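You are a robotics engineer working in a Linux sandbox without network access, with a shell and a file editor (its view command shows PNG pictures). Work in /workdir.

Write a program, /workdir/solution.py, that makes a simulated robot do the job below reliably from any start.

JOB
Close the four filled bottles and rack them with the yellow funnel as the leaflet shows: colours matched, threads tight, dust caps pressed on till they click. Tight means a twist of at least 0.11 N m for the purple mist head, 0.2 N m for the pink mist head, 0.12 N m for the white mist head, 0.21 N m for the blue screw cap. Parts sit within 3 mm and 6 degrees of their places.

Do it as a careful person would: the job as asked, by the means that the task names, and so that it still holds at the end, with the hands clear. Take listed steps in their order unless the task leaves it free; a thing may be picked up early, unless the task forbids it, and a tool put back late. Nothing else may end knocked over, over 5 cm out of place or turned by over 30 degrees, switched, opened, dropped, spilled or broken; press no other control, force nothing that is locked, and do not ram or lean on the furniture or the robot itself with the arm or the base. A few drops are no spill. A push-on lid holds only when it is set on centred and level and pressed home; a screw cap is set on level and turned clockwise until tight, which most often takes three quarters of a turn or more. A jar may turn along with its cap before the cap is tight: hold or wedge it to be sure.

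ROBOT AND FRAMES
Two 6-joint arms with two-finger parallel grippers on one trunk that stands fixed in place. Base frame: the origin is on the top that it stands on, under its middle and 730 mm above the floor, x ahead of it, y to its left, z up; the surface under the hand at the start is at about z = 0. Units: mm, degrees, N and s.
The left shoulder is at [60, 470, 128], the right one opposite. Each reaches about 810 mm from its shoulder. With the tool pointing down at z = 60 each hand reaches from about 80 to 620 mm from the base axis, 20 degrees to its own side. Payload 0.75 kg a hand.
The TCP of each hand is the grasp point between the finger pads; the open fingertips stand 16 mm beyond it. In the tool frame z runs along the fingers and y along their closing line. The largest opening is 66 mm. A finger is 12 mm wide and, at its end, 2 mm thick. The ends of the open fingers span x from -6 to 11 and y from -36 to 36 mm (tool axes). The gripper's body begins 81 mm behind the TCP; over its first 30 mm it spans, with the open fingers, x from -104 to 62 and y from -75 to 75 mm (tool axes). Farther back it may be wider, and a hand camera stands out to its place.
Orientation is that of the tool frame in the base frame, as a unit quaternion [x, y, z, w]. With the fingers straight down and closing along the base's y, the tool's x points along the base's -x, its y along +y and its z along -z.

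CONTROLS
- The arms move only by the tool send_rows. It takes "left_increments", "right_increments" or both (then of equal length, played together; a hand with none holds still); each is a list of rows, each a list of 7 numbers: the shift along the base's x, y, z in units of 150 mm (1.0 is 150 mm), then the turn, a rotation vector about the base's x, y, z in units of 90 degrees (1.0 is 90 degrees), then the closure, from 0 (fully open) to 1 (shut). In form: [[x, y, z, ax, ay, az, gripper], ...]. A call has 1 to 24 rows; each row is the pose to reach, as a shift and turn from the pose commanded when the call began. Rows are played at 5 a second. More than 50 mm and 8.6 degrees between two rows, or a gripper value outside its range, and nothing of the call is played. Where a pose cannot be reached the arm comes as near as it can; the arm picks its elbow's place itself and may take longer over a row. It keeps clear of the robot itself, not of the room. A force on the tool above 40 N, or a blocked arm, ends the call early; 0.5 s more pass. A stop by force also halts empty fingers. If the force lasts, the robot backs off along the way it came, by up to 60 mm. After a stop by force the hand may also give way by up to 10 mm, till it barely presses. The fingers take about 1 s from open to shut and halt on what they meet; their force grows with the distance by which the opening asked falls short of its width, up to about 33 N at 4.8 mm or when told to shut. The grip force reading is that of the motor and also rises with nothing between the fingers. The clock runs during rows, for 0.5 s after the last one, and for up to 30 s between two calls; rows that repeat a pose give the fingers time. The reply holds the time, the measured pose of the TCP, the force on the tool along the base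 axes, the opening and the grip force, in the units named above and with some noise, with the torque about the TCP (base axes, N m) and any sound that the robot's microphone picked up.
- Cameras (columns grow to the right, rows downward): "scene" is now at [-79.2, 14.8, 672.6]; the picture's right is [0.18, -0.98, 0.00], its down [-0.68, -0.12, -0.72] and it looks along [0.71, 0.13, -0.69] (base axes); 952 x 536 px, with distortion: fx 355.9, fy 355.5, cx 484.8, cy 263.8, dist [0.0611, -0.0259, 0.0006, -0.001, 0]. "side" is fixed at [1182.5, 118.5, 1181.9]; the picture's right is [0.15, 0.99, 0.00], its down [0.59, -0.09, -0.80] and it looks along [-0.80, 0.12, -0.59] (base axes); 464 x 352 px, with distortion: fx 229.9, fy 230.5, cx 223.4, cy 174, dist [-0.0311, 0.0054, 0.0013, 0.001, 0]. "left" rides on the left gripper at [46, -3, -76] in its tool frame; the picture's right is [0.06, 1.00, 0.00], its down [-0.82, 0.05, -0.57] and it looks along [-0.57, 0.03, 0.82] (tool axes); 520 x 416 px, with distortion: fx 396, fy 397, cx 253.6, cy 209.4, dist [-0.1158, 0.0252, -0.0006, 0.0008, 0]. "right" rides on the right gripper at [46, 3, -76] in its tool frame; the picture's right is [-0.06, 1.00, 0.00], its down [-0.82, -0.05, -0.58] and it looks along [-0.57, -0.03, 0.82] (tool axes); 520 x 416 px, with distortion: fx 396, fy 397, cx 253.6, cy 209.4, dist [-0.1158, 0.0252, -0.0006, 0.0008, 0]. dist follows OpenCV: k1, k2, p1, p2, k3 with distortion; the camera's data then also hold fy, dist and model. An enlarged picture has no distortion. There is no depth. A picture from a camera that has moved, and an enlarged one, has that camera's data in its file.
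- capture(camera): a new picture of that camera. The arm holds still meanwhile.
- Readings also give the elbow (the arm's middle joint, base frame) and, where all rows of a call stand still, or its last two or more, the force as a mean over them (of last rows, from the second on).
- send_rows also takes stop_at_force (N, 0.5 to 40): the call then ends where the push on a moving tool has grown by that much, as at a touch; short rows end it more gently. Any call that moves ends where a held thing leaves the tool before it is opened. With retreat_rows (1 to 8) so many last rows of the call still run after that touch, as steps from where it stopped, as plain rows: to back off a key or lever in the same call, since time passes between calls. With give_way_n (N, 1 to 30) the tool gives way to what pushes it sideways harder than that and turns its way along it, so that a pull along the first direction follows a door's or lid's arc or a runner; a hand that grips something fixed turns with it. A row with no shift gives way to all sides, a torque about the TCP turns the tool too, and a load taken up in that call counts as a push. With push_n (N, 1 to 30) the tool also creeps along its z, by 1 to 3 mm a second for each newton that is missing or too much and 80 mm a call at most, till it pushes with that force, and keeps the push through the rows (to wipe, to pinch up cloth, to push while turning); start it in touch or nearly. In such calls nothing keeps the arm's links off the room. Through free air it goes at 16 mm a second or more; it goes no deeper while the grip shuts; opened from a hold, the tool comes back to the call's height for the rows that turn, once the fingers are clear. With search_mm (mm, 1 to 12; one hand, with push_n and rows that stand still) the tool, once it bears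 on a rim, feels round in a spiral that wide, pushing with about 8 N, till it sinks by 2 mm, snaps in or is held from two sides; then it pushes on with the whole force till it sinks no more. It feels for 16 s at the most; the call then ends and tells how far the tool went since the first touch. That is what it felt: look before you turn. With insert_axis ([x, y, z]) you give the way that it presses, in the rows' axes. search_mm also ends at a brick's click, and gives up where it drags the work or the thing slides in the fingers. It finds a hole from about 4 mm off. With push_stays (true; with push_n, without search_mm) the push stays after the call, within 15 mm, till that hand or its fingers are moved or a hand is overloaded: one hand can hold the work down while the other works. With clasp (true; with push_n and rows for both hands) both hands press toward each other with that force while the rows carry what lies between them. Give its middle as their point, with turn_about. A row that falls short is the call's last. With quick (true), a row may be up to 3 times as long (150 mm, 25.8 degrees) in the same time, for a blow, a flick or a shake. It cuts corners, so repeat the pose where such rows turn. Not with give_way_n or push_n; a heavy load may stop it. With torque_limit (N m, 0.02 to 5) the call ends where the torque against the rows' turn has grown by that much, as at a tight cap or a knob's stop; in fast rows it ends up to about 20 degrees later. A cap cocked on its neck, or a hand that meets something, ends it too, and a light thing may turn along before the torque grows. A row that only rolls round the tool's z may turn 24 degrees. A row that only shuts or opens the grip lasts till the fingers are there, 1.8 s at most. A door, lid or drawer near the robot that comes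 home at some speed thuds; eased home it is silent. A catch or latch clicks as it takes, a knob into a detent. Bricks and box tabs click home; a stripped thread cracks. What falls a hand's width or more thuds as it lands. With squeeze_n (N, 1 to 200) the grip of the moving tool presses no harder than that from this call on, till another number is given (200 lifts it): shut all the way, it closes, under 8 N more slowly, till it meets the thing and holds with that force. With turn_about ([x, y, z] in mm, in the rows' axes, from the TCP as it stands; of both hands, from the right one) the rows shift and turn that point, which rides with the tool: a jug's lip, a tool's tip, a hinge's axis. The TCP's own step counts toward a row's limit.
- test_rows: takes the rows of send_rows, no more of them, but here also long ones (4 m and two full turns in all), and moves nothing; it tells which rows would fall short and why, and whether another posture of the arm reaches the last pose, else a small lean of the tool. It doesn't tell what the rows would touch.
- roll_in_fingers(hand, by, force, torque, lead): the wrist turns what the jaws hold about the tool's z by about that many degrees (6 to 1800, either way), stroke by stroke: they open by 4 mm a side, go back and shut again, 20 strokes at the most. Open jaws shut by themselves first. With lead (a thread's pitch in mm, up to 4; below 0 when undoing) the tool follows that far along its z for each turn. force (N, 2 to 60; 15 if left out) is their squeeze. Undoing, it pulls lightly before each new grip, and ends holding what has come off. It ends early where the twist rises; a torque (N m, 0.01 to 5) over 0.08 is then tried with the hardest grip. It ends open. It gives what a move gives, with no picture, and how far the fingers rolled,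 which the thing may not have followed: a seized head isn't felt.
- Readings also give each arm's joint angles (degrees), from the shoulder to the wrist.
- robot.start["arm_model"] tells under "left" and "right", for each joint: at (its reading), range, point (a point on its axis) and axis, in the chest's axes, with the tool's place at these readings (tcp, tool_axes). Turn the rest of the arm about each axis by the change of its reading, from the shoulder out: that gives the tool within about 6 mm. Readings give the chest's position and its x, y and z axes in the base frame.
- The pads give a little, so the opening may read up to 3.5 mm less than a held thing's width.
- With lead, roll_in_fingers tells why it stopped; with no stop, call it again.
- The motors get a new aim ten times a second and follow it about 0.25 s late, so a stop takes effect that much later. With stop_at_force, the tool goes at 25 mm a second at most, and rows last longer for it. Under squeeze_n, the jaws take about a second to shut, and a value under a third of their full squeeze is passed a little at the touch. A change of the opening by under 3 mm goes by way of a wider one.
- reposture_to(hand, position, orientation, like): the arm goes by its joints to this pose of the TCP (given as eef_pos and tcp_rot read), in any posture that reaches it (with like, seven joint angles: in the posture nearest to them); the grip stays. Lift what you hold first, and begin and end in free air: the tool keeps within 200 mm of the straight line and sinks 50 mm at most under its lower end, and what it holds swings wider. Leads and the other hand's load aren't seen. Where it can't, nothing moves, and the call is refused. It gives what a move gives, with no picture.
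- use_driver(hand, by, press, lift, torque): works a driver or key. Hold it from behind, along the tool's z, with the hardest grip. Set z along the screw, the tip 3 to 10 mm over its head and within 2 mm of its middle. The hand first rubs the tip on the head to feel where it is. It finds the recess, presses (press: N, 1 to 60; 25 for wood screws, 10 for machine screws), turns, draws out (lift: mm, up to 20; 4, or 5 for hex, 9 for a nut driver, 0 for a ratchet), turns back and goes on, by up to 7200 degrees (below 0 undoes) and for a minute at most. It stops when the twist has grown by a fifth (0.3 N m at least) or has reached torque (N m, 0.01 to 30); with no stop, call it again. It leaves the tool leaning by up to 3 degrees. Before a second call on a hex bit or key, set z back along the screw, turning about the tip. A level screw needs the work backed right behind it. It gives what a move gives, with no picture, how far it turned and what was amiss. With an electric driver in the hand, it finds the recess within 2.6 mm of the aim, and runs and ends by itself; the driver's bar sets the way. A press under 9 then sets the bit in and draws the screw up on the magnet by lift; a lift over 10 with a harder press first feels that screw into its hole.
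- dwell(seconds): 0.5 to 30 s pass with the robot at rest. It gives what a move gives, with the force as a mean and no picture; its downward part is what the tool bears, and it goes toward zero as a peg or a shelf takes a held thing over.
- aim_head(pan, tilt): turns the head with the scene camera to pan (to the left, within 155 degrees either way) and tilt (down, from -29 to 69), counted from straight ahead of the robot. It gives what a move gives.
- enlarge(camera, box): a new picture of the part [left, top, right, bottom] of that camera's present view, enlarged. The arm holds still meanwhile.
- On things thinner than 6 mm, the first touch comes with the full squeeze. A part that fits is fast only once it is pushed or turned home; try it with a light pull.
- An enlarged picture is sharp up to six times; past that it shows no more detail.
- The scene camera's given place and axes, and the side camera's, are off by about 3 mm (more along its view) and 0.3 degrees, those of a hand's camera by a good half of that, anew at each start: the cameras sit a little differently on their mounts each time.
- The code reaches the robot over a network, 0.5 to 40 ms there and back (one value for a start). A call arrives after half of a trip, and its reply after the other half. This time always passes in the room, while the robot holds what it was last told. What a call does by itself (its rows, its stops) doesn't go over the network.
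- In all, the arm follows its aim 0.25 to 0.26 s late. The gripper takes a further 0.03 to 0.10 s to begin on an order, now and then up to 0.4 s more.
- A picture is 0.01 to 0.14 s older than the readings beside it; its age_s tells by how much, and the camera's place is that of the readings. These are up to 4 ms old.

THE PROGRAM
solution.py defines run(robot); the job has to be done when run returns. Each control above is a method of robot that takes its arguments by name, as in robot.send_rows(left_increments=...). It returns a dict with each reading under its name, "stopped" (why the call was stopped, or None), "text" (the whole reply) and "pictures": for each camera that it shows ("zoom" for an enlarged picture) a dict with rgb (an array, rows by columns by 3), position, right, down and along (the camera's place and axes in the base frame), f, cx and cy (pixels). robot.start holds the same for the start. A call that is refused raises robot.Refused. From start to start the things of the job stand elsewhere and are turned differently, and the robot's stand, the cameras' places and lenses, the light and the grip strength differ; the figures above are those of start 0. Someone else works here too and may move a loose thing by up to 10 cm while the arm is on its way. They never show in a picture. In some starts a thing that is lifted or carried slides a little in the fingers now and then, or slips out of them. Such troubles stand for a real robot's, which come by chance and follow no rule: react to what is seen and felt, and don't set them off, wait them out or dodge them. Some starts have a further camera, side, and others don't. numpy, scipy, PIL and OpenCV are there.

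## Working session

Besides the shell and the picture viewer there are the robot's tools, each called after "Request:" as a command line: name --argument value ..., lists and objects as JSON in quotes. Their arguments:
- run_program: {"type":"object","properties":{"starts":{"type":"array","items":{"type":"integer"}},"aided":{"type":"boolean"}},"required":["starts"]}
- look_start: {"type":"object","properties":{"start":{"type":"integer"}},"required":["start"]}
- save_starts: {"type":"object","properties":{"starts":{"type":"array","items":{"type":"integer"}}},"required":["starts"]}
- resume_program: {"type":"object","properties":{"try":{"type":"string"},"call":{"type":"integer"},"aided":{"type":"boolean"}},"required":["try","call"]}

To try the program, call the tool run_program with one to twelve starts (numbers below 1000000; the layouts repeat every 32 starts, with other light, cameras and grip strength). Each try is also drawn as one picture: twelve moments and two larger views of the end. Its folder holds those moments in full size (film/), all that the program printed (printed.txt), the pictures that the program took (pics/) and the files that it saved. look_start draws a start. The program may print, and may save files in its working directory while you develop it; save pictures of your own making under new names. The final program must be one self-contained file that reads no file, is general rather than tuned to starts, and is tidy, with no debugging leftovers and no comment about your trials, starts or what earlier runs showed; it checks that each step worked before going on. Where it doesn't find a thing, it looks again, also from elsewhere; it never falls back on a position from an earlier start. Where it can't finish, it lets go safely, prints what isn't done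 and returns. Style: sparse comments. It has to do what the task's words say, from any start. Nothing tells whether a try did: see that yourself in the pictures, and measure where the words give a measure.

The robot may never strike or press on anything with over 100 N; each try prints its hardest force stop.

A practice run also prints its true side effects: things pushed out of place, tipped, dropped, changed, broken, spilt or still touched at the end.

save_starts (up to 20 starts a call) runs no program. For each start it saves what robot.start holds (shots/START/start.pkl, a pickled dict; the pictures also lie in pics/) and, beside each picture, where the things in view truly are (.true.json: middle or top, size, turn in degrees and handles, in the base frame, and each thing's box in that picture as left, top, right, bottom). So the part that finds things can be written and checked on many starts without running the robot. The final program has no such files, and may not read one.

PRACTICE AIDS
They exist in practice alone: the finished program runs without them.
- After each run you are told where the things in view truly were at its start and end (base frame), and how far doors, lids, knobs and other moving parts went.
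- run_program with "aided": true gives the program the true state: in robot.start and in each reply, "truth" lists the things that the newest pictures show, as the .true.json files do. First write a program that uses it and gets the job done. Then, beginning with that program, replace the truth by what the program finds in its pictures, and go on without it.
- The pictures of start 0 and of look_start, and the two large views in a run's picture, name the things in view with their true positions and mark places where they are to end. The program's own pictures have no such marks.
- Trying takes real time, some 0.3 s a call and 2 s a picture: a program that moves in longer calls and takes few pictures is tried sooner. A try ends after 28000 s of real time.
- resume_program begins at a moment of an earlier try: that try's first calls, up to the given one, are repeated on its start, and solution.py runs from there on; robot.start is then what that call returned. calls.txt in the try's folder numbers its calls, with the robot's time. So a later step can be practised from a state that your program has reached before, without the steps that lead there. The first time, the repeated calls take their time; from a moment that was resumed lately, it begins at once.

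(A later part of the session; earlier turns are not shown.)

Request:
run_program --starts '[288,289,290,291,294,295,296,297,298,300]'

```text
start 288: the program ran to its end; ended at 716 s after 469 calls; force stops 0; side effects: none; picture: runs/033_start288/film.png
truly, at the start (base frame, mm): yellow funnel middle [339.0, -322.0, 30.0], turned -82.0 degrees; purple-banded bottle middle [496.0, 78.0, 46.0], turned -45.0 degrees; pink-banded bottle middle [502.0, -121.0, 46.0], turned -4.0 degrees; white-banded bottle middle [331.0, 82.0, 55.0], turned -112.0 degrees; refill bottle middle [242.0, 213.0, 70.0], turned -116.0 degrees; purple mist head middle [405.0, -145.0, 74.0], turned -90.0 degrees; purple dust cap middle [475.0, 10.0, 11.0], turned -102.0 degrees; pink mist head middle [405.0, -200.0, 74.0], turned -90.0 degrees; pink dust cap middle [478.0, -177.0, 11.0], turned 31.0 degrees; white mist head middle [405.0, -90.0, 74.0], turned -90.0 degrees; white dust cap middle [359.0, -77.0, 19.0], turned 100.0 degrees; blue screw cap middle [388.0, 14.0, 16.0], turned -16.0 degrees; purple spray button middle [339.0, -423.0, 107.0], slid to -0.0 (shut 0.0, open 5.0); flip lid of the solution bottle middle [444.0, -439.0, 163.0], turned to -0.0 degrees (shut 0.0, open 150.0); pink spray button middle [282.0, -432.0, 107.0], slid to -0.0 (shut 0.0, open 5.0); teal cap middle [444.0, -439.0, 153.0], turned 160.0 degrees
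truly, at the end (base frame, mm): yellow funnel middle [215.0, -231.0, 40.0], turned -42.0 degrees; purple-banded bottle middle [214.0, -40.0, 54.0], turned -92.0 degrees; pink-banded bottle middle [215.0, -102.0, 54.0], turned 21.0 degrees; white-banded bottle middle [214.0, -168.0, 55.0], turned -45.0 degrees; refill bottle middle [213.0, 34.0, 78.0], turned -140.0 degrees; purple mist head middle [214.0, -40.0, 69.0], turned 116.0 degrees; purple dust cap middle [214.0, -40.0, 114.0], turned -112.0 degrees; pink mist head middle [215.0, -103.0, 69.0], turned 106.0 degrees; pink dust cap middle [215.0, -103.0, 114.0], turned 50.0 degrees; white mist head middle [214.0, -168.0, 71.0], turned 114.0 degrees; white dust cap middle [214.0, -168.0, 116.0], turned 96.0 degrees; blue screw cap middle [213.0, 34.0, 143.0], turned -85.0 degrees; pink spray button middle [282.0, -432.0, 107.0], slid to -0.0 (shut 0.0, open 5.0); flip lid of the solution bottle middle [444.0, -439.0, 163.0], turned to -0.0 degrees (shut 0.0, open 150.0); purple spray button middle [339.0, -423.0, 107.0], slid to -0.0 (shut 0.0, open 5.0); green spray button middle [330.0, 420.0, 109.0], slid to -0.0 (shut 0.0, open 5.0)
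truly, parts that move: purple spray button slides from 0 (shut) to 5 (open) mm: -0 at the start, -0 to -0 on the way, -0 at the end; flip lid of the solution bottle turns from 0 (shut) to 150 (open) degrees: -0 at the start, -0 to -0 on the way, -0 at the end; pink spray button slides from 0 (shut) to 5 (open) mm: -0 at the start, -0 to -0 on the way, -0 at the end; blue spray button slides from 0 (shut) to 5 (open) mm: -0 at the start, -0 to -0 on the way, -0 at the end; green spray button slides from 0 (shut) to 5 (open) mm: -0 at the start, -0 to -0 on the way, -0 at the end; white spray button slides from 0 (shut) to 5 (open) mm: -0 at the start, -0 to -0 on the way, -0 at the end; dip tube of the white head turns from -32 (shut) to 32 (open) degrees: -0.1 at the start, -0.1 to -0.1 on the way, -0.1 at the end; dip tube of the purple head turns from -32 (shut) to 32 (open) degrees: -0.1 at the start, -0.1 to -0.1 on the way, -0.1 at the end
All four bottles are closed and racked with the funnel.

start 289: the program ran to its end; ended at 816 s after 535 calls; force stops 0; side effects: none; picture: runs/033_start289/film.png
truly, at the start (base frame, mm): yellow funnel middle [457.0, -219.0, 30.0], turned 88.0 degrees; purple-banded bottle middle [391.0, 21.0, 54.0], turned 167.0 degrees; pink-banded bottle middle [161.0, 68.0, 46.0], turned 48.0 degrees; white-banded bottle middle [225.0, 180.0, 47.0], turned -30.0 degrees; refill bottle middle [475.0, -109.0, 70.0], turned 78.0 degrees; purple mist head middle [405.0, -195.0, 74.0], turned -90.0 degrees; pink mist head middle [405.0, -250.0, 74.0], turned -90.0 degrees; pink dust cap middle [348.0, -172.0, 19.0], turned 91.0 degrees; white mist head middle [405.0, -140.0, 74.0], turned -90.0 degrees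; blue screw cap middle [351.0, -116.0, 16.0], turned 91.0 degrees; folded duster middle [449.0, 185.0, 11.0]; white spray button middle [212.0, -455.0, 109.0], slid to -0.0 (shut 0.0, open 5.0); purple spray button middle [339.0, -473.0, 107.0], slid to -0.0 (shut 0.0, open 5.0); pink spray button middle [282.0, -482.0, 107.0], slid to -0.0 (shut 0.0, open 5.0); flip lid of the solution bottle middle [444.0, -489.0, 163.0], turned to -0.0 degrees (shut 0.0, open 150.0); white spray head middle [212.0, -455.0, 77.0], turned 70.0 degrees
truly, at the end (base frame, mm): yellow funnel middle [214.0, -279.0, 40.0], turned 178.0 degrees; purple-banded bottle middle [215.0, -90.0, 54.0], turned 144.0 degrees; pink-banded bottle middle [215.0, -152.0, 54.0], turned 18.0 degrees; white-banded bottle middle [214.0, -218.0, 55.0], turned -133.0 degrees; refill bottle middle [215.0, -16.0, 78.0], turned 26.0 degrees; purple mist head middle [215.0, -90.0, 69.0], turned 125.0 degrees; purple dust cap middle [215.0, -90.0, 114.0], turned 140.0 degrees; pink mist head middle [215.0, -152.0, 69.0], turned 121.0 degrees; pink dust cap middle [215.0, -152.0, 114.0], turned 111.0 degrees; white mist head middle [214.0, -218.0, 71.0], turned 102.0 degrees; white dust cap middle [214.0, -218.0, 116.0], turned 23.0 degrees; blue screw cap middle [215.0, -16.0, 143.0], turned 20.0 degrees; pink spray button middle [282.0, -482.0, 107.0], slid to -0.0 (shut 0.0, open 5.0); purple spray button middle [339.0, -473.0, 107.0], slid to -0.0 (shut 0.0, open 5.0); white spray button middle [212.0, -455.0, 109.0], slid to -0.0 (shut 0.0, open 5.0); flip lid of the solution bottle middle [444.0, -489.0, 163.0], turned to -0.0 degrees (shut 0.0, open 150.0)
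truly, parts that move: white spray button slides from 0 (shut) to 5 (open) mm: -0 at the start, -0 to -0 on the way, -0 at the end; purple spray button slides from 0 (shut) to 5 (open) mm: -0 at the start, -0 to -0 on the way, -0 at the end; pink spray button slides from 0 (shut) to 5 (open) mm: -0 at the start, -0 to -0 on the way, -0 at the end; flip lid of the solution bottle turns from 0 (shut) to 150 (open) degrees: -0 at the start, -0 to -0 on the way, -0 at the end; blue spray button slides from 0 (shut) to 5 (open) mm: -0 at the start, -0 to -0 on the way, -0 at the end; green spray button slides from 0 (shut) to 5 (open) mm: -0 at the start, -0 to -0 on the way, -0 at the end; dip tube of the green head turns from -32 (shut) to 32 (open) degrees: -0.1 at the start, -0.1 to -0.1 on the way, -0.1 at the end; dip tube of the white head turns from -32 (shut) to 32 (open) degrees: -0.1 at the start, -0.1 to -0.1 on the way, -0.1 at the end
the fingers did not get round the purple dust cap
All four bottles are closed and racked with the funnel.

start 290: the program ran to its end; ended at 766 s after 507 calls; force stops 0; side effects: none; picture: runs/033_start290/film.png
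truly, at the start (base frame, mm): yellow funnel middle [283.0, -353.0, 38.0], turned -178.0 degrees; purple-banded bottle middle [488.0, -19.0, 46.0], turned -117.0 degrees; pink-banded bottle middle [369.0, -93.0, 54.0], turned 172.0 degrees; white-banded bottle middle [229.0, 190.0, 47.0], turned 5.0 degrees; refill bottle middle [409.0, -16.0, 78.0], turned 176.0 degrees; purple mist head middle [392.0, -204.0, 74.0], turned -89.0 degrees; purple dust cap middle [285.0, -118.0, 19.0], turned 140.0 degrees; pink mist head middle [393.0, -259.0, 74.0], turned -89.0 degrees; pink dust cap middle [501.0, -164.0, 11.0], turned -37.0 degrees; white mist head middle [391.0, -149.0, 74.0], turned -89.0 degrees; white dust cap middle [463.0, -225.0, 11.0], turned 8.0 degrees; blue screw cap middle [351.0, 23.0, 16.0], turned -111.0 degrees; green spray button middle [330.0, 370.0, 109.0], slid to -0.0 (shut 0.0, open 5.0); green spray head middle [330.0, 370.0, 77.0], turned -120.0 degrees; lab beaker middle [480.0, 520.0, 48.0], turned -160.0 degrees; green-topped spray bottle middle [330.0, 370.0, 47.0], turned -120.0 degrees
truly, at the end (base frame, mm): yellow funnel middle [213.0, -281.0, 40.0], turned -157.0 degrees; purple-banded bottle middle [212.0, -91.0, 54.0], turned -91.0 degrees; pink-banded bottle middle [212.0, -152.0, 54.0], turned 176.0 degrees; white-banded bottle middle [213.0, -219.0, 55.0], turned 51.0 degrees; refill bottle middle [210.0, -15.0, 78.0], turned -19.0 degrees; purple mist head middle [212.0, -91.0, 69.0], turned 120.0 degrees; purple dust cap middle [212.0, -91.0, 114.0], turned 157.0 degrees; pink mist head middle [212.0, -152.0, 69.0], turned 126.0 degrees; pink dust cap middle [212.0, -152.0, 114.0], turned -7.0 degrees; white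 mist head middle [213.0, -219.0, 71.0], turned 87.0 degrees; white dust cap middle [213.0, -219.0, 116.0], turned 29.0 degrees; blue screw cap middle [210.0, -15.0, 143.0], turned -57.0 degrees; pink spray button middle [282.0, -482.0, 107.0], slid to -0.0 (shut 0.0, open 5.0); purple spray button middle [339.0, -473.0, 107.0], slid to -0.0 (shut 0.0, open 5.0); white spray button middle [212.0, -455.0, 109.0], slid to -0.0 (shut 0.0, open 5.0); flip lid of the solution bottle middle [444.0, -489.0, 163.0], turned to -0.0 degrees (shut 0.0, open 150.0)
truly, parts that move: green spray button slides from 0 (shut) to 5 (open) mm: -0 at the start, -0 to -0 on the way, -0 at the end; blue spray button slides from 0 (shut) to 5 (open) mm: -0 at the start, -0 to -0 on the way, -0 at the end; pink spray button slides from 0 (shut) to 5 (open) mm: -0 at the start, -0 to -0 on the way, -0 at the end; purple spray button slides from 0 (shut) to 5 (open) mm: -0 at the start, -0 to -0 on the way, -0 at the end; flip lid of the solution bottle turns from 0 (shut) to 150 (open) degrees: -0 at the start, -0 to -0 on the way, -0 at the end; white spray button slides from 0 (shut) to 5 (open) mm: -0 at the start, -0 to -0 on the way, -0 at the end; dip tube of the green head turns from -32 (shut) to 32 (open) degrees: -0.1 at the start, -0.1 to -0.1 on the way, -0.1 at the end; dip tube of the white head turns from -32 (shut) to 32 (open) degrees: -0.1 at the start, -0.1 to -0.1 on the way, -0.1 at the end
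All four bottles are closed and racked with the funnel.

start 291: the program ran to its end; ended at 743 s after 486 calls; force stops 0; side effects: none; picture: runs/033_start291/film.png
truly, at the start (base frame, mm): yellow funnel middle [486.0, -174.0, 30.0], turned 18.0 degrees; purple-banded bottle middle [475.0, -317.0, 46.0], turned -161.0 degrees; pink-banded bottle middle [498.0, 18.0, 46.0], turned -100.0 degrees; white-banded bottle middle [309.0, -183.0, 55.0], turned 165.0 degrees; refill bottle middle [391.0, 60.0, 78.0], turned 103.0 degrees; purple mist head middle [405.0, -145.0, 74.0], turned -90.0 degrees; purple dust cap middle [393.0, -26.0, 19.0], turned 51.0 degrees; pink mist head middle [405.0, -200.0, 74.0], turned -90.0 degrees; pink dust cap middle [495.0, -109.0, 11.0], turned -85.0 degrees; white mist head middle [405.0, -90.0, 74.0], turned -90.0 degrees; white dust cap middle [278.0, -66.0, 11.0], turned 95.0 degrees; blue screw cap middle [239.0, 184.0, 8.0], turned -62.0 degrees; flip lid of the solution bottle middle [444.0, -439.0, 163.0], turned to -0.0 degrees (shut 0.0, open 150.0); teal cap middle [444.0, -439.0, 153.0], turned 160.0 degrees; purple spray button middle [339.0, -423.0, 107.0], slid to -0.0 (shut 0.0, open 5.0); purple spray head middle [339.0, -423.0, 75.0], turned -30.0 degrees
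truly, at the end (base frame, mm): yellow funnel middle [214.0, -230.0, 40.0], turned 98.0 degrees; purple-banded bottle middle [214.0, -40.0, 54.0], turned -112.0 degrees; pink-banded bottle middle [214.0, -102.0, 54.0], turned -27.0 degrees; white-banded bottle middle [214.0, -168.0, 55.0], turned 150.0 degrees; refill bottle middle [214.0, 34.0, 78.0], turned 49.0 degrees; purple mist head middle [214.0, -40.0, 69.0], turned 126.0 degrees; purple dust cap middle [214.0, -40.0, 114.0], turned 34.0 degrees; pink mist head middle [214.0, -102.0, 69.0], turned 122.0 degrees; pink dust cap middle [214.0, -102.0, 114.0], turned -35.0 degrees; white mist head middle [214.0, -168.0, 71.0], turned 123.0 degrees; white dust cap middle [214.0, -168.0, 116.0], turned 85.0 degrees; blue screw cap middle [214.0, 34.0, 143.0], turned 171.0 degrees; pink spray button middle [282.0, -432.0, 107.0], slid to -0.0 (shut 0.0, open 5.0); flip lid of the solution bottle middle [444.0, -439.0, 163.0], turned to -0.0 degrees (shut 0.0, open 150.0); purple spray button middle [339.0, -423.0, 107.0], slid to -0.0 (shut 0.0, open 5.0); green spray button middle [330.0, 420.0, 109.0], slid to -0.0 (shut 0.0, open 5.0)
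truly, parts that move: flip lid of the solution bottle turns from 0 (shut) to 150 (open) degrees: -0 at the start, -0 to -0 on the way, -0 at the end; purple spray button slides from 0 (shut) to 5 (open) mm: -0 at the start, -0 to -0 on the way, -0 at the end; pink spray button slides from 0 (shut) to 5 (open) mm: -0 at the start, -0 to -0 on the way, -0 at the end; green spray button slides from 0 (shut) to 5 (open) mm: -0 at the start, -0 to -0 on the way, -0 at the end; blue spray button slides from 0 (shut) to 5 (open) mm: -0 at the start, -0 to -0 on the way, -0 at the end; white spray button slides from 0 (shut) to 5 (open) mm: -0 at the start, -0 to -0 on the way, -0 at the end; dip tube of the white head turns from -32 (shut) to 32 (open) degrees: -0.1 at the start, -0.1 to -0.1 on the way, -0.1 at the end
All four bottles are closed and racked with the funnel.

start 294: the program ran to its end; ended at 744 s after 500 calls; force stops 0; side effects: none; picture: runs/033_start294/film.png
truly, at the start (base frame, mm): yellow funnel middle [313.0, -423.0, 30.0], turned 13.0 degrees; purple-banded bottle middle [498.0, -335.0, 46.0], turned -135.0 degrees; pink-banded bottle middle [486.0, -180.0, 46.0], turned 154.0 degrees; white-banded bottle middle [191.0, 56.0, 47.0], turned -35.0 degrees; refill bottle middle [495.0, -8.0, 70.0], turned -81.0 degrees; purple mist head middle [405.0, -245.0, 74.0], turned -90.0 degrees; pink mist head middle [405.0, -300.0, 74.0], turned -90.0 degrees; white mist head middle [405.0, -190.0, 74.0], turned -90.0 degrees; blue screw cap middle [454.0, -430.0, 8.0], turned -67.0 degrees; lab beaker middle [480.0, 470.0, 48.0], turned -160.0 degrees; green spray button middle [330.0, 320.0, 109.0], slid to -0.0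 (shut 0.0, open 5.0); green spray head middle [330.0, 320.0, 77.0], turned -120.0 degrees; green-topped spray bottle middle [330.0, 320.0, 47.0], turned -120.0 degrees; sponge middle [240.0, 470.0, 16.0]; flip lid of the solution bottle middle [444.0, -539.0, 163.0], turned to -0.0 degrees (shut 0.0, open 150.0); small white funnel middle [480.0, 320.0, 30.0], turned 180.0 degrees
truly, at the end (base frame, mm): yellow funnel middle [215.0, -330.0, 40.0], turned 43.0 degrees; purple-banded bottle middle [214.0, -140.0, 54.0], turned -90.0 degrees; pink-banded bottle middle [215.0, -202.0, 54.0], turned 132.0 degrees; white-banded bottle middle [215.0, -269.0, 55.0], turned -64.0 degrees; refill bottle middle [214.0, -65.0, 78.0], turned -152.0 degrees; purple mist head middle [214.0, -140.0, 69.0], turned 119.0 degrees; purple dust cap middle [214.0, -140.0, 114.0], turned -4.0 degrees; pink mist head middle [215.0, -202.0, 69.0], turned 121.0 degrees; pink dust cap middle [215.0, -202.0, 114.0], turned 40.0 degrees; white mist head middle [215.0, -269.0, 71.0], turned 93.0 degrees; white dust cap middle [215.0, -269.0, 116.0], turned -169.0 degrees; blue screw cap middle [214.0, -65.0, 143.0], turned -104.0 degrees; pink spray button middle [282.0, -532.0, 107.0], slid to -0.0 (shut 0.0, open 5.0); white spray button middle [212.0, -505.0, 109.0], slid to -0.0 (shut 0.0, open 5.0); purple spray button middle [339.0, -523.0, 107.0], slid to -0.0 (shut 0.0, open 5.0); flip lid of the solution bottle middle [444.0, -539.0, 163.0], turned to -0.0 degrees (shut 0.0, open 150.0)
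truly, parts that move: green spray button slides from 0 (shut) to 5 (open) mm: -0 at the start, -0 to -0 on the way, -0 at the end; flip lid of the solution bottle turns from 0 (shut) to 150 (open) degrees: -0 at the start, -0 to -0 on the way, -0 at the end; purple spray button slides from 0 (shut) to 5 (open) mm: -0 at the start, -0 to -0 on the way, -0 at the end; pink spray button slides from 0 (shut) to 5 (open) mm: -0 at the start, -0 to -0 on the way, -0 at the end; white spray button slides from 0 (shut) to 5 (open) mm: -0 at the start, -0 to -0 on the way, -0 at the end; dip tube of the white head turns from -32 (shut) to 32 (open) degrees: -0.1 at the start, -0.1 to -0.1 on the way, -0.1 at the end; dip tube of the pink head turns from -32 (shut) to 32 (open) degrees: -0.1 at the start, -0.1 to -0.1 on the way, -0.1 at the end; dip tube of the purple head turns from -32 (shut) to 32 (open) degrees: -0.1 at the start, -0.1 to -0.1 on the way, -0.1 at the end
All four bottles are closed and racked with the funnel.

start 295: the program ran to its end; ended at 772 s after 502 calls; force stops 0; side effects: none; picture: runs/033_start295/film.png
truly, at the start (base frame, mm): yellow funnel middle [468.0, -342.0, 30.0], turned 32.0 degrees; purple-banded bottle middle [260.0, -184.0, 45.0], turned 16.0 degrees; pink-banded bottle middle [342.0, -201.0, 54.0], turned -66.0 degrees; white-banded bottle middle [469.0, -16.0, 47.0], turned 132.0 degrees; refill bottle middle [334.0, -104.0, 78.0], turned -2.0 degrees; purple mist head middle [405.0, -195.0, 74.0], turned -90.0 degrees; purple dust cap middle [525.0, -199.0, 11.0], turned 95.0 degrees; pink mist head middle [405.0, -250.0, 74.0], turned -90.0 degrees; white mist head middle [405.0, -140.0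, 74.0], turned -90.0 degrees; blue screw cap middle [247.0, 73.0, 8.0], turned -131.0 degrees; green spray button middle [330.0, 370.0, 109.0], slid to -0.0 (shut 0.0, open 5.0); green spray head middle [330.0, 370.0, 77.0], turned -120.0 degrees; flip lid of the solution bottle middle [444.0, -489.0, 163.0], turned to -0.0 degrees (shut 0.0, open 150.0); teal cap middle [444.0, -489.0, 153.0], turned 160.0 degrees; purple spray button middle [339.0, -473.0, 107.0], slid to -0.0 (shut 0.0, open 5.0); lab beaker middle [480.0, 520.0, 48.0], turned -160.0 degrees
truly, at the end (base frame, mm): yellow funnel middle [214.0, -279.0, 40.0], turned 122.0 degrees; purple-banded bottle middle [215.0, -90.0, 54.0], turned -29.0 degrees; pink-banded bottle middle [215.0, -152.0, 54.0], turned -134.0 degrees; white-banded bottle middle [214.0, -218.0, 55.0], turned -165.0 degrees; refill bottle middle [214.0, -15.0, 78.0], turned -9.0 degrees; purple mist head middle [215.0, -90.0, 69.0], turned 118.0 degrees; purple dust cap middle [215.0, -90.0, 114.0], turned 145.0 degrees; pink mist head middle [215.0, -152.0, 69.0], turned 110.0 degrees; pink dust cap middle [215.0, -152.0, 114.0], turned 14.0 degrees; white mist head middle [214.0, -218.0, 71.0], turned 108.0 degrees; white dust cap middle [214.0, -218.0, 116.0], turned -30.0 degrees; blue screw cap middle [214.0, -15.0, 143.0], turned 125.0 degrees; pink spray button middle [282.0, -482.0, 107.0], slid to -0.0 (shut 0.0, open 5.0); purple spray button middle [339.0, -473.0, 107.0], slid to -0.0 (shut 0.0, open 5.0); flip lid of the solution bottle middle [444.0, -489.0, 163.0], turned to -0.0 degrees (shut 0.0, open 150.0); white spray button middle [212.0, -455.0, 109.0], slid to -0.0 (shut 0.0, open 5.0)
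truly, parts that move: green spray button slides from 0 (shut) to 5 (open) mm: -0 at the start, -0 to -0 on the way, -0 at the end; flip lid of the solution bottle turns from 0 (shut) to 150 (open) degrees: -0 at the start, -0 to -0 on the way, -0 at the end; purple spray button slides from 0 (shut) to 5 (open) mm: -0 at the start, -0 to -0 on the way, -0 at the end; pink spray button slides from 0 (shut) to 5 (open) mm: -0 at the start, -0 to -0 on the way, -0 at the end; white spray button slides from 0 (shut) to 5 (open) mm: -0 at the start, -0 to -0 on the way, -0 at the end; blue spray button slides from 0 (shut) to 5 (open) mm: -0 at the start, -0 to -0 on the way, -0 at the end; dip tube of the white head turns from -32 (shut) to 32 (open) degrees: -0.1 at the start, -0.1 to -0.1 on the way, -0.1 at the end; dip tube of the purple head turns from -32 (shut) to 32 (open) degrees: -0.1 at the start, -0.1 to -0.1 on the way, -0.1 at the end
All four bottles are closed and racked with the funnel.

start 296: the program ran to its end; ended at 763 s after 505 calls; force stops 0; side effects: none; picture: runs/033_start296/film.png
truly, at the start (base frame, mm): yellow funnel middle [465.0, -171.0, 30.0], turned 121.0 degrees; purple-banded bottle middle [434.0, -18.0, 54.0], turned 149.0 degrees; pink-banded bottle middle [480.0, -280.0, 46.0], turned -145.0 degrees; white-banded bottle middle [248.0, 79.0, 47.0], turned 74.0 degrees; refill bottle middle [194.0, 157.0, 70.0], turned 20.0 degrees; purple mist head middle [405.0, -195.0, 74.0], turned -90.0 degrees; purple dust cap middle [277.0, -125.0, 11.0], turned 96.0 degrees; pink mist head middle [405.0, -250.0, 74.0], turned -90.0 degrees; white mist head middle [405.0, -140.0, 74.0], turned -90.0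 degrees; white dust cap middle [369.0, -168.0, 19.0], turned 165.0 degrees; blue screw cap middle [466.0, -365.0, 8.0], turned -14.0 degrees; sprayer board middle [365.0, -140.0, 47.0], turned -90.0 degrees; purple spray button middle [339.0, -473.0, 107.0], slid to -0.0 (shut 0.0, open 5.0); purple spray head middle [339.0, -473.0, 75.0], turned -30.0 degrees; flip lid of the solution bottle middle [444.0, -488.0, 163.0], turned to -0.0 degrees (shut 0.0, open 150.0); pink spray button middle [282.0, -481.0, 107.0], slid to -0.0 (shut 0.0, open 5.0)
truly, at the end (base frame, mm): yellow funnel middle [214.0, -280.0, 40.0], turned 41.0 degrees; purple-banded bottle middle [215.0, -90.0, 54.0], turned 147.0 degrees; pink-banded bottle middle [215.0, -152.0, 54.0], turned -120.0 degrees; white-banded bottle middle [214.0, -218.0, 55.0], turned 101.0 degrees; refill bottle middle [215.0, -15.0, 78.0], turned -4.0 degrees; purple mist head middle [215.0, -90.0, 69.0], turned 103.0 degrees; purple dust cap middle [215.0, -90.0, 114.0], turned 86.0 degrees; pink mist head middle [215.0, -152.0, 69.0], turned 118.0 degrees; pink dust cap middle [215.0, -152.0, 114.0], turned 122.0 degrees; white mist head middle [214.0, -218.0, 71.0], turned 109.0 degrees; white dust cap middle [214.0, -218.0, 116.0], turned 165.0 degrees; blue screw cap middle [215.0, -15.0, 143.0], turned -88.0 degrees; pink spray button middle [282.0, -481.0, 107.0], slid to -0.0 (shut 0.0, open 5.0); purple spray button middle [339.0, -473.0, 107.0], slid to -0.0 (shut 0.0, open 5.0); flip lid of the solution bottle middle [444.0, -488.0, 163.0], turned to -0.0 degrees (shut 0.0, open 150.0); white spray button middle [213.0, -455.0, 109.0], slid to -0.0 (shut 0.0, open 5.0)
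truly, parts that move: purple spray button slides from 0 (shut) to 5 (open) mm: -0 at the start, -0 to -0 on the way, -0 at the end; flip lid of the solution bottle turns from 0 (shut) to 150 (open) degrees: -0 at the start, -0 to -0 on the way, -0 at the end; pink spray button slides from 0 (shut) to 5 (open) mm: -0 at the start, -0 to -0 on the way, -0 at the end; green spray button slides from 0 (shut) to 5 (open) mm: -0 at the start, -0 to -0 on the way, -0 at the end; white spray button slides from 0 (shut) to 5 (open) mm: -0 at the start, -0 to -0 on the way, -0 at the end; dip tube of the white head turns from -32 (shut) to 32 (open) degrees: -0.1 at the start, -0.1 to -0.1 on the way, -0.1 at the end; dip tube of the purple head turns from -32 (shut) to 32 (open) degrees: -0.1 at the start, -0.1 to -0.1 on the way, -0.1 at the end; blue spray button slides from 0 (shut) to 5 (open) mm: -0 at the start, -0 to -0 on the way, -0 at the end
All four bottles are closed and racked with the funnel.

start 297: the program ran to its end; ended at 712 s after 472 calls; force stops 0; side effects: none; picture: runs/033_start297/film.png
truly, at the start (base frame, mm): yellow funnel middle [430.0, -402.0, 30.0], turned 9.0 degrees; purple-banded bottle middle [337.0, 2.0, 54.0], turned -13.0 degrees; pink-banded bottle middle [260.0, -1.0, 46.0], turned -91.0 degrees; white-banded bottle middle [252.0, 169.0, 47.0], turned -166.0 degrees; refill bottle middle [401.0, 32.0, 78.0], turned -90.0 degrees; purple mist head middle [405.0, -195.0, 74.0], turned -90.0 degrees; pink mist head middle [405.0, -250.0, 74.0], turned -90.0 degrees; white mist head middle [405.0, -140.0, 74.0], turned -90.0 degrees; white dust cap middle [360.0, -91.0, 19.0], turned 80.0 degrees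; blue screw cap middle [487.0, 31.0, 8.0], turned 106.0 degrees; flip lid of the solution bottle middle [444.0, -489.0, 163.0], turned to -0.0 degrees (shut 0.0, open 150.0); teal cap middle [444.0, -489.0, 153.0], turned 160.0 degrees; purple spray button middle [339.0, -473.0, 107.0], slid to -0.0 (shut 0.0, open 5.0); purple spray head middle [339.0, -473.0, 75.0], turned -30.0 degrees; pink spray button middle [282.0, -482.0, 107.0], slid to -0.0 (shut 0.0, open 5.0); sprayer board middle [365.0, -140.0, 47.0], turned -90.0 degrees
truly, at the end (base frame, mm): yellow funnel middle [214.0, -279.0, 40.0], turned -31.0 degrees; purple-banded bottle middle [214.0, -90.0, 54.0], turned 160.0 degrees; pink-banded bottle middle [214.0, -152.0, 54.0], turned 16.0 degrees; white-banded bottle middle [214.0, -218.0, 55.0], turned 83.0 degrees; refill bottle middle [214.0, -15.0, 78.0], turned -113.0 degrees; purple mist head middle [215.0, -92.0, 73.0], turned 151.0 degrees; purple dust cap middle [215.0, -92.0, 119.0], turned 93.0 degrees; pink mist head middle [214.0, -152.0, 69.0], turned 119.0 degrees; pink dust cap middle [214.0, -152.0, 114.0], turned 143.0 degrees; white mist head middle [214.0, -218.0, 71.0], turned 103.0 degrees; white dust cap middle [214.0, -218.0, 116.0], turned 86.0 degrees; blue screw cap middle [214.0, -15.0, 143.0], turned 3.0 degrees; pink spray button middle [282.0, -482.0, 107.0], slid to -0.0 (shut 0.0, open 5.0); purple spray button middle [339.0, -473.0, 107.0], slid to -0.0 (shut 0.0, open 5.0); flip lid of the solution bottle middle [444.0, -489.0, 163.0], turned to -0.0 degrees (shut 0.0, open 150.0); white spray button middle [212.0, -455.0, 109.0], slid to -0.0 (shut 0.0, open 5.0)
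truly, parts that move: flip lid of the solution bottle turns from 0 (shut) to 150 (open) degrees: -0 at the start, -0 to -0 on the way, -0 at the end; purple spray button slides from 0 (shut) to 5 (open) mm: -0 at the start, -0 to -0 on the way, -0 at the end; pink spray button slides from 0 (shut) to 5 (open) mm: -0 at the start, -0 to -0 on the way, -0 at the end; white spray button slides from 0 (shut) to 5 (open) mm: -0 at the start, -0 to -0 on the way, -0 at the end; green spray button slides from 0 (shut) to 5 (open) mm: -0 at the start, -0 to -0 on the way, -0 at the end; blue spray button slides from 0 (shut) to 5 (open) mm: -0 at the start, -0 to -0 on the way, -0 at the end; dip tube of the white head turns from -32 (shut) to 32 (open) degrees: -0.1 at the start, -0.1 to -0.1 on the way, -0.1 at the end; dip tube of the pink head turns from -32 (shut) to 32 (open) degrees: -0.1 at the start, -0.1 to -0.1 on the way, -0.1 at the end
the purple dust cap is not on its seat
All four bottles are closed and racked with the funnel.

start 298: the program ran to its end; ended at 919 s after 596 calls; force stops 0; side effects: none; picture: runs/033_start298/film.png
truly, at the start (base frame, mm): yellow funnel middle [471.0, -113.0, 30.0], turned -57.0 degrees; purple-banded bottle middle [500.0, 10.0, 46.0], turned 128.0 degrees; pink-banded bottle middle [298.0, -60.0, 54.0], turned 68.0 degrees; white-banded bottle middle [494.0, -228.0, 47.0], turned -122.0 degrees; refill bottle middle [167.0, 113.0, 70.0], turned -19.0 degrees; purple mist head middle [405.0, -195.0, 74.0], turned -90.0 degrees; purple dust cap middle [372.0, -307.0, 19.0], turned -27.0 degrees; pink mist head middle [405.0, -250.0, 74.0], turned -90.0 degrees; pink dust cap middle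 [322.0, -214.0, 19.0], turned -46.0 degrees; white mist head middle [405.0, -140.0, 74.0], turned -90.0 degrees; blue screw cap middle [361.0, -355.0, 16.0], turned -140.0 degrees; pink spray button middle [282.0, -482.0, 107.0], slid to -0.0 (shut 0.0, open 5.0); purple spray button middle [339.0, -473.0, 107.0], slid to -0.0 (shut 0.0, open 5.0); white spray button middle [212.0, -455.0, 109.0], slid to -0.0 (shut 0.0, open 5.0); green spray button middle [330.0, 370.0, 109.0], slid to -0.0 (shut 0.0, open 5.0); pink spray head middle [282.0, -482.0, 75.0], turned -140.0 degrees
truly, at the end (base frame, mm): yellow funnel middle [213.0, -280.0, 40.0], turned -137.0 degrees; purple-banded bottle middle [214.0, -90.0, 54.0], turned 113.0 degrees; pink-banded bottle middle [214.0, -152.0, 54.0], turned 52.0 degrees; white-banded bottle middle [213.0, -218.0, 55.0], turned -94.0 degrees; refill bottle middle [214.0, -15.0, 78.0], turned -36.0 degrees; purple mist head middle [214.0, -90.0, 69.0], turned 120.0 degrees; purple dust cap middle [214.0, -90.0, 114.0], turned 2.0 degrees; pink mist head middle [214.0, -152.0, 69.0], turned 118.0 degrees; pink dust cap middle [214.0, -152.0, 114.0], turned -21.0 degrees; white mist head middle [213.0, -218.0, 71.0], turned 98.0 degrees; white dust cap middle [213.0, -218.0, 116.0], turned -160.0 degrees; blue screw cap middle [214.0, -15.0, 143.0], turned 174.0 degrees; pink spray button middle [282.0, -482.0, 107.0], slid to -0.0 (shut 0.0, open 5.0); purple spray button middle [339.0, -473.0, 107.0], slid to -0.0 (shut 0.0, open 5.0); white spray button middle [212.0, -455.0, 109.0], slid to -0.0 (shut 0.0, open 5.0); flip lid of the solution bottle middle [444.0, -489.0, 163.0], turned to -0.0 degrees (shut 0.0, open 150.0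)
truly, parts that move: pink spray button slides from 0 (shut) to 5 (open) mm: -0 at the start, -0 to -0 on the way, -0 at the end; purple spray button slides from 0 (shut) to 5 (open) mm: -0 at the start, -0 to -0 on the way, -0 at the end; white spray button slides from 0 (shut) to 5 (open) mm: -0 at the start, -0 to -0 on the way, -0 at the end; green spray button slides from 0 (shut) to 5 (open) mm: -0 at the start, -0 to -0 on the way, -0 at the end; flip lid of the solution bottle turns from 0 (shut) to 150 (open) degrees: -0 at the start, -0 to -0 on the way, -0 at the end; blue spray button slides from 0 (shut) to 5 (open) mm: -0 at the start, -0 to -0 on the way, -0 at the end; dip tube of the purple head turns from -32 (shut) to 32 (open) degrees: -0.1 at the start, -0.1 to -0.1 on the way, -0.1 at the end; dip tube of the white head turns from -32 (shut) to 32 (open) degrees: -0.1 at the start, -0.1 to -0.1 on the way, -0.1 at the end
the white dust cap is not where it should be
All four bottles are closed and racked with the funnel.

start 300: the program ran to its end; ended at 821 s after 544 calls; force stops 0; side effects: none; picture: runs/033_start300/film.png
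truly, at the start (base frame, mm): yellow funnel middle [461.0, -262.0, 30.0], turned -42.0 degrees; purple-banded bottle middle [509.0, 128.0, 46.0], turned 134.0 degrees; pink-banded bottle middle [508.0, 55.0, 46.0], turned 131.0 degrees; white-banded bottle middle [261.0, 180.0, 47.0], turned 107.0 degrees; refill bottle middle [403.0, -5.0, 78.0], turned 58.0 degrees; purple mist head middle [405.0, -145.0, 74.0], turned -90.0 degrees; purple dust cap middle [333.0, -337.0, 10.0], turned 180.0 degrees; pink mist head middle [405.0, -200.0, 74.0], turned -90.0 degrees; white mist head middle [405.0, -90.0, 74.0], turned -90.0 degrees; blue screw cap middle [331.0, -109.0, 16.0], turned -16.0 degrees; green spray button middle [330.0, 420.0, 109.0], slid to -0.0 (shut 0.0, open 5.0); green spray head middle [330.0, 420.0, 77.0], turned -120.0 degrees; blue spray button middle [220.0, 400.0, 107.0], slid to -0.0 (shut 0.0, open 5.0); flip lid of the solution bottle middle [444.0, -439.0, 163.0], turned to -0.0 degrees (shut 0.0, open 150.0); purple spray button middle [339.0, -423.0, 107.0], slid to -0.0 (shut 0.0, open 5.0); teal cap middle [444.0, -439.0, 153.0], turned 160.0 degrees
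truly, at the end (base frame, mm): yellow funnel middle [213.0, -231.0, 40.0], turned 37.0 degrees; purple-banded bottle middle [214.0, -40.0, 54.0], turned 85.0 degrees; pink-banded bottle middle [214.0, -103.0, 54.0], turned 107.0 degrees; white-banded bottle middle [214.0, -169.0, 55.0], turned -2.0 degrees; refill bottle middle [214.0, 35.0, 78.0], turned 23.0 degrees; purple mist head middle [214.0, -40.0, 69.0], turned 128.0 degrees; purple dust cap middle [214.0, -40.0, 114.0], turned 0.0 degrees; pink mist head middle [214.0, -103.0, 69.0], turned 111.0 degrees; pink dust cap middle [214.0, -103.0, 114.0], turned 114.0 degrees; white mist head middle [214.0, -169.0, 71.0], turned 114.0 degrees; white dust cap middle [214.0, -169.0, 116.0], turned 119.0 degrees; blue screw cap middle [214.0, 35.0, 143.0], turned -68.0 degrees; pink spray button middle [282.0, -432.0, 107.0], slid to -0.0 (shut 0.0, open 5.0); flip lid of the solution bottle middle [444.0, -439.0, 163.0], turned to -0.0 degrees (shut 0.0, open 150.0); purple spray button middle [339.0, -423.0, 107.0], slid to -0.0 (shut 0.0, open 5.0); green spray button middle [330.0, 420.0, 109.0], slid to -0.0 (shut 0.0, open 5.0)
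truly, parts that move: green spray button slides from 0 (shut) to 5 (open) mm: -0 at the start, -0 to -0 on the way, -0 at the end; blue spray button slides from 0 (shut) to 5 (open) mm: -0 at the start, -0 to -0 on the way, -0 at the end; flip lid of the solution bottle turns from 0 (shut) to 150 (open) degrees: -0 at the start, -0 to -0 on the way, -0 at the end; purple spray button slides from 0 (shut) to 5 (open) mm: -0 at the start, -0 to -0 on the way, -0 at the end; pink spray button slides from 0 (shut) to 5 (open) mm: -0 at the start, -0 to -0 on the way, -0 at the end; white spray button slides from 0 (shut) to 5 (open) mm: -0 at the start, -0 to -0 on the way, -0 at the end; dip tube of the purple head turns from -32 (shut) to 32 (open) degrees: -0.1 at the start, -0.1 to -0.1 on the way, -0.1 at the end; dip tube of the pink head turns from -32 (shut) to 32 (open) degrees: -0.1 at the start, -0.1 to -0.1 on the way, -0.1 at the end
All four bottles are closed and racked with the funnel.
```

```bash
cd /workdir; ls runs/033_start297 runs/033_start297/pics | head -30; ls runs/033_start297/pics | wc -l; cat dev/pp.py; head -5 runs/033_start297/calls.txt; grep -n -i "torque" runs/033_start297/calls.txt | head -60
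```

```text
runs/033_start297:
calls.txt
film
film.png
pics
printed.txt
solution.py

runs/033_start297/pics:
000_left.json
000_left.png
000_right.json
000_right.png
000_scene.json
000_scene.png
000_side.json
000_side.png
006_scene.json
006_scene.png
007_zoom.json
007_zoom.png
009_zoom.json
009_zoom.png
010_zoom.json
010_zoom.png
012_right.json
012_right.png
015_right.json
015_right.png
017_right.json
256
import sys,cv2,glob,numpy as np,os
run=sorted(glob.glob('runs/%s_start%s'%tuple(sys.argv[1].split(':'))))[-1]
a,b=int(sys.argv[2]),int(sys.argv[3]); cols=int(sys.argv[4]) if len(sys.argv)>4 else 4
fs=[f for f in sorted(glob.glob(run+'/pics/*.png')) if a<=int(os.path.basename(f)[:3])<=b and (len(sys.argv)>5 or 'zoom' not in f)]
w=1500//cols; ims=[]
for f in fs:
    im=cv2.imread(f); im=cv2.resize(im,(w,int(w*im.shape[0]/im.shape[1])),interpolation=cv2.INTER_AREA); c=np.zeros((int(w*.8),w,3),'u1'); c[:len(im)]=im[:len(c)]
    cv2.putText(c,os.path.basename(f)[:-4],(3,14),0,.5,(0,255,255),1); ims.append(c)
ims+=[ims[0]*0]*(-len(ims)%cols)
cv2.imwrite('/tmp/a.jpg',np.vstack([np.hstack(ims[i:i+cols]) for i in range(0,len(ims),cols)]))
1 2.2 s reposture_to
2 3.6 s reposture_to
3 4.6 s aim_head
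4 5.6 s dwell
5 5.6 s capture
```

View /workdir/runs/033_start297/film.png

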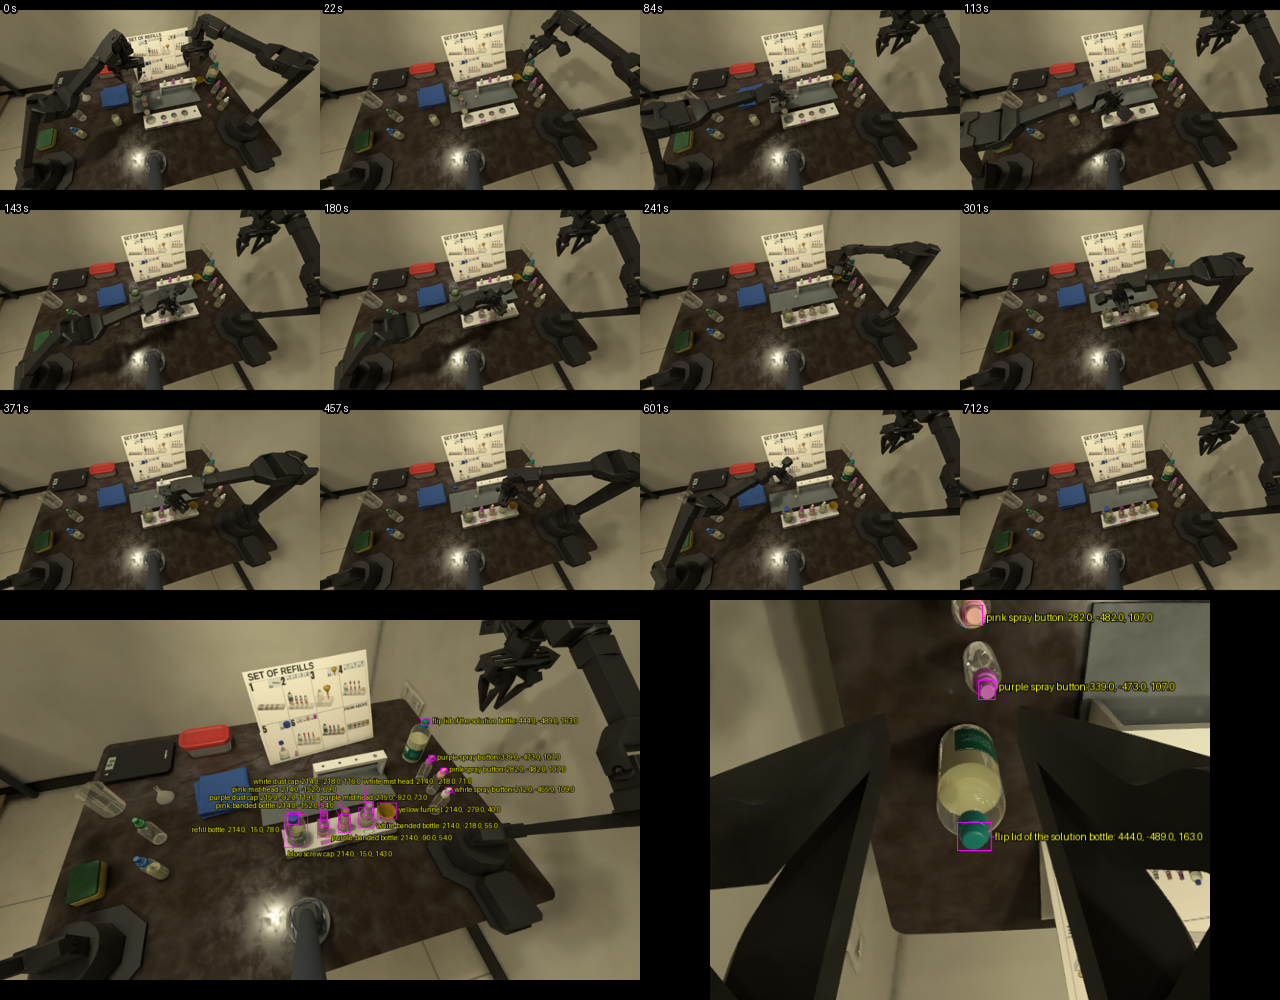

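```bash
cd /workdir && awk '$2>262 && $2<372 {printf "%s:%s:%s ", $1,$2,substr($4,1,4)}' runs/033_start297/calls.txt; echo; ls runs/033_start297/pics/*.png | xargs -n1 basename | tr '\n' ' '
```

```text
159:262.9:send 160:264.6:send 161:264.6:enla 162:264.9:capt 163:269.1:send 164:270.8:send 165:270.8:enla 166:271.3:capt 167:273.3:send 168:274.4:send 169:276.4:send 170:277.7:send 171:280.8:send 172:280.8:capt 173:283.1:send 174:284.8:send 175:284.9:enla 176:285.2:capt 177:287.2:send 178:288.4:send 179:290.9:send 180:290.9:capt 181:293.4:send 182:294.8:send 183:296.7:send 184:298.4:send 185:299.8:send 186:300.7:send 187:300.7:capt 188:303.4:send 189:304.6:send 190:305.7:send 191:306.8:send 192:308.6:send 193:309.8:send 194:314.1:send 195:315.4:send 196:316.5:send 197:316.6:capt 198:320.9:send 199:322.0:send 200:323.1:send 201:324.3:send 202:325.8:send 203:326.9:send 204:329.6:send 205:330.8:send 206:333.7:send 207:335.0:send 208:336.1:send 209:337.0:send 210:337.0:capt 211:339.3:send 212:339.3:enla 213:339.6:capt 214:344.6:send 215:346.5:send 216:346.5:enla 217:346.8:capt 218:348.8:send 219:350.7:send 220:351.8:send 221:353.5:send 222:356.7:send 223:356.7:capt 224:358.4:send 225:360.1:send 226:360.1:enla 227:360.6:capt 228:362.8:send 229:365.1:send 230:365.2:capt 231:367.7:send 232:368.9:send 233:370.0:send 234:371.1:send 
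000_left.png 000_right.png 000_scene.png 000_side.png 006_scene.png 007_zoom.png 009_zoom.png 010_zoom.png 012_right.png 015_right.png 017_right.png 020_right.png 022_right.png 026_left.png 029_left.png 031_left.png 034_zoom.png 035_left.png 042_left.png 046_zoom.png 047_left.png 060_zoom.png 061_left.png 065_zoom.png 066_left.png 076_left.png 081_zoom.png 082_left.png 094_zoom.png 095_left.png 100_zoom.png 101_left.png 108_left.png 113_zoom.png 114_left.png 126_zoom.png 127_left.png 131_zoom.png 132_left.png 139_left.png 142_zoom.png 143_left.png 153_zoom.png 154_left.png 159_zoom.png 160_right.png 170_right.png 173_zoom.png 174_right.png 184_right.png 187_zoom.png 188_right.png 192_zoom.png 193_right.png 199_right.png 203_zoom.png 204_right.png 208_right.png 216_right.png 227_right.png 241_right.png 243_zoom.png 244_right.png 247_zoom.png 248_right.png 255_right.png 258_zoom.png 259_right.png 262_right.png 272_right.png 283_right.png 294_right.png 296_zoom.png 297_right.png 301_zoom.png 302_right.png 310_right.png 313_zoom.png 314_right.png 318_right.png 325_right.png 337_right.png 351_right.png 353_zoom.png 354_right.png 357_left.png 358_zoom.png 360_zoom.png 361_left.png 368_left.png 371_zoom.png 372_left.png 382_left.png 386_left.png 395_left.png 398_left.png 412_left.png 414_zoom.png 415_left.png 418_zoom.png 419_left.png 432_left.png 435_zoom.png 436_left.png 445_left.png 447_zoom.png 448_left.png 452_right.png 455_zoom.png 456_zoom.png 458_zoom.png 459_right.png 465_right.png 468_zoom.png 469_right.png 479_right.png 481_zoom.png 482_right.png 486_zoom.png 487_right.png 495_right.png 498_zoom.png 499_right.png 508_right.png 510_zoom.png 511_right.png 513_right.png 516_right.png 
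```

```bash
cd /workdir && ./py dev/pp.py 033:297 192 244 3
```

```text
(no output)
```

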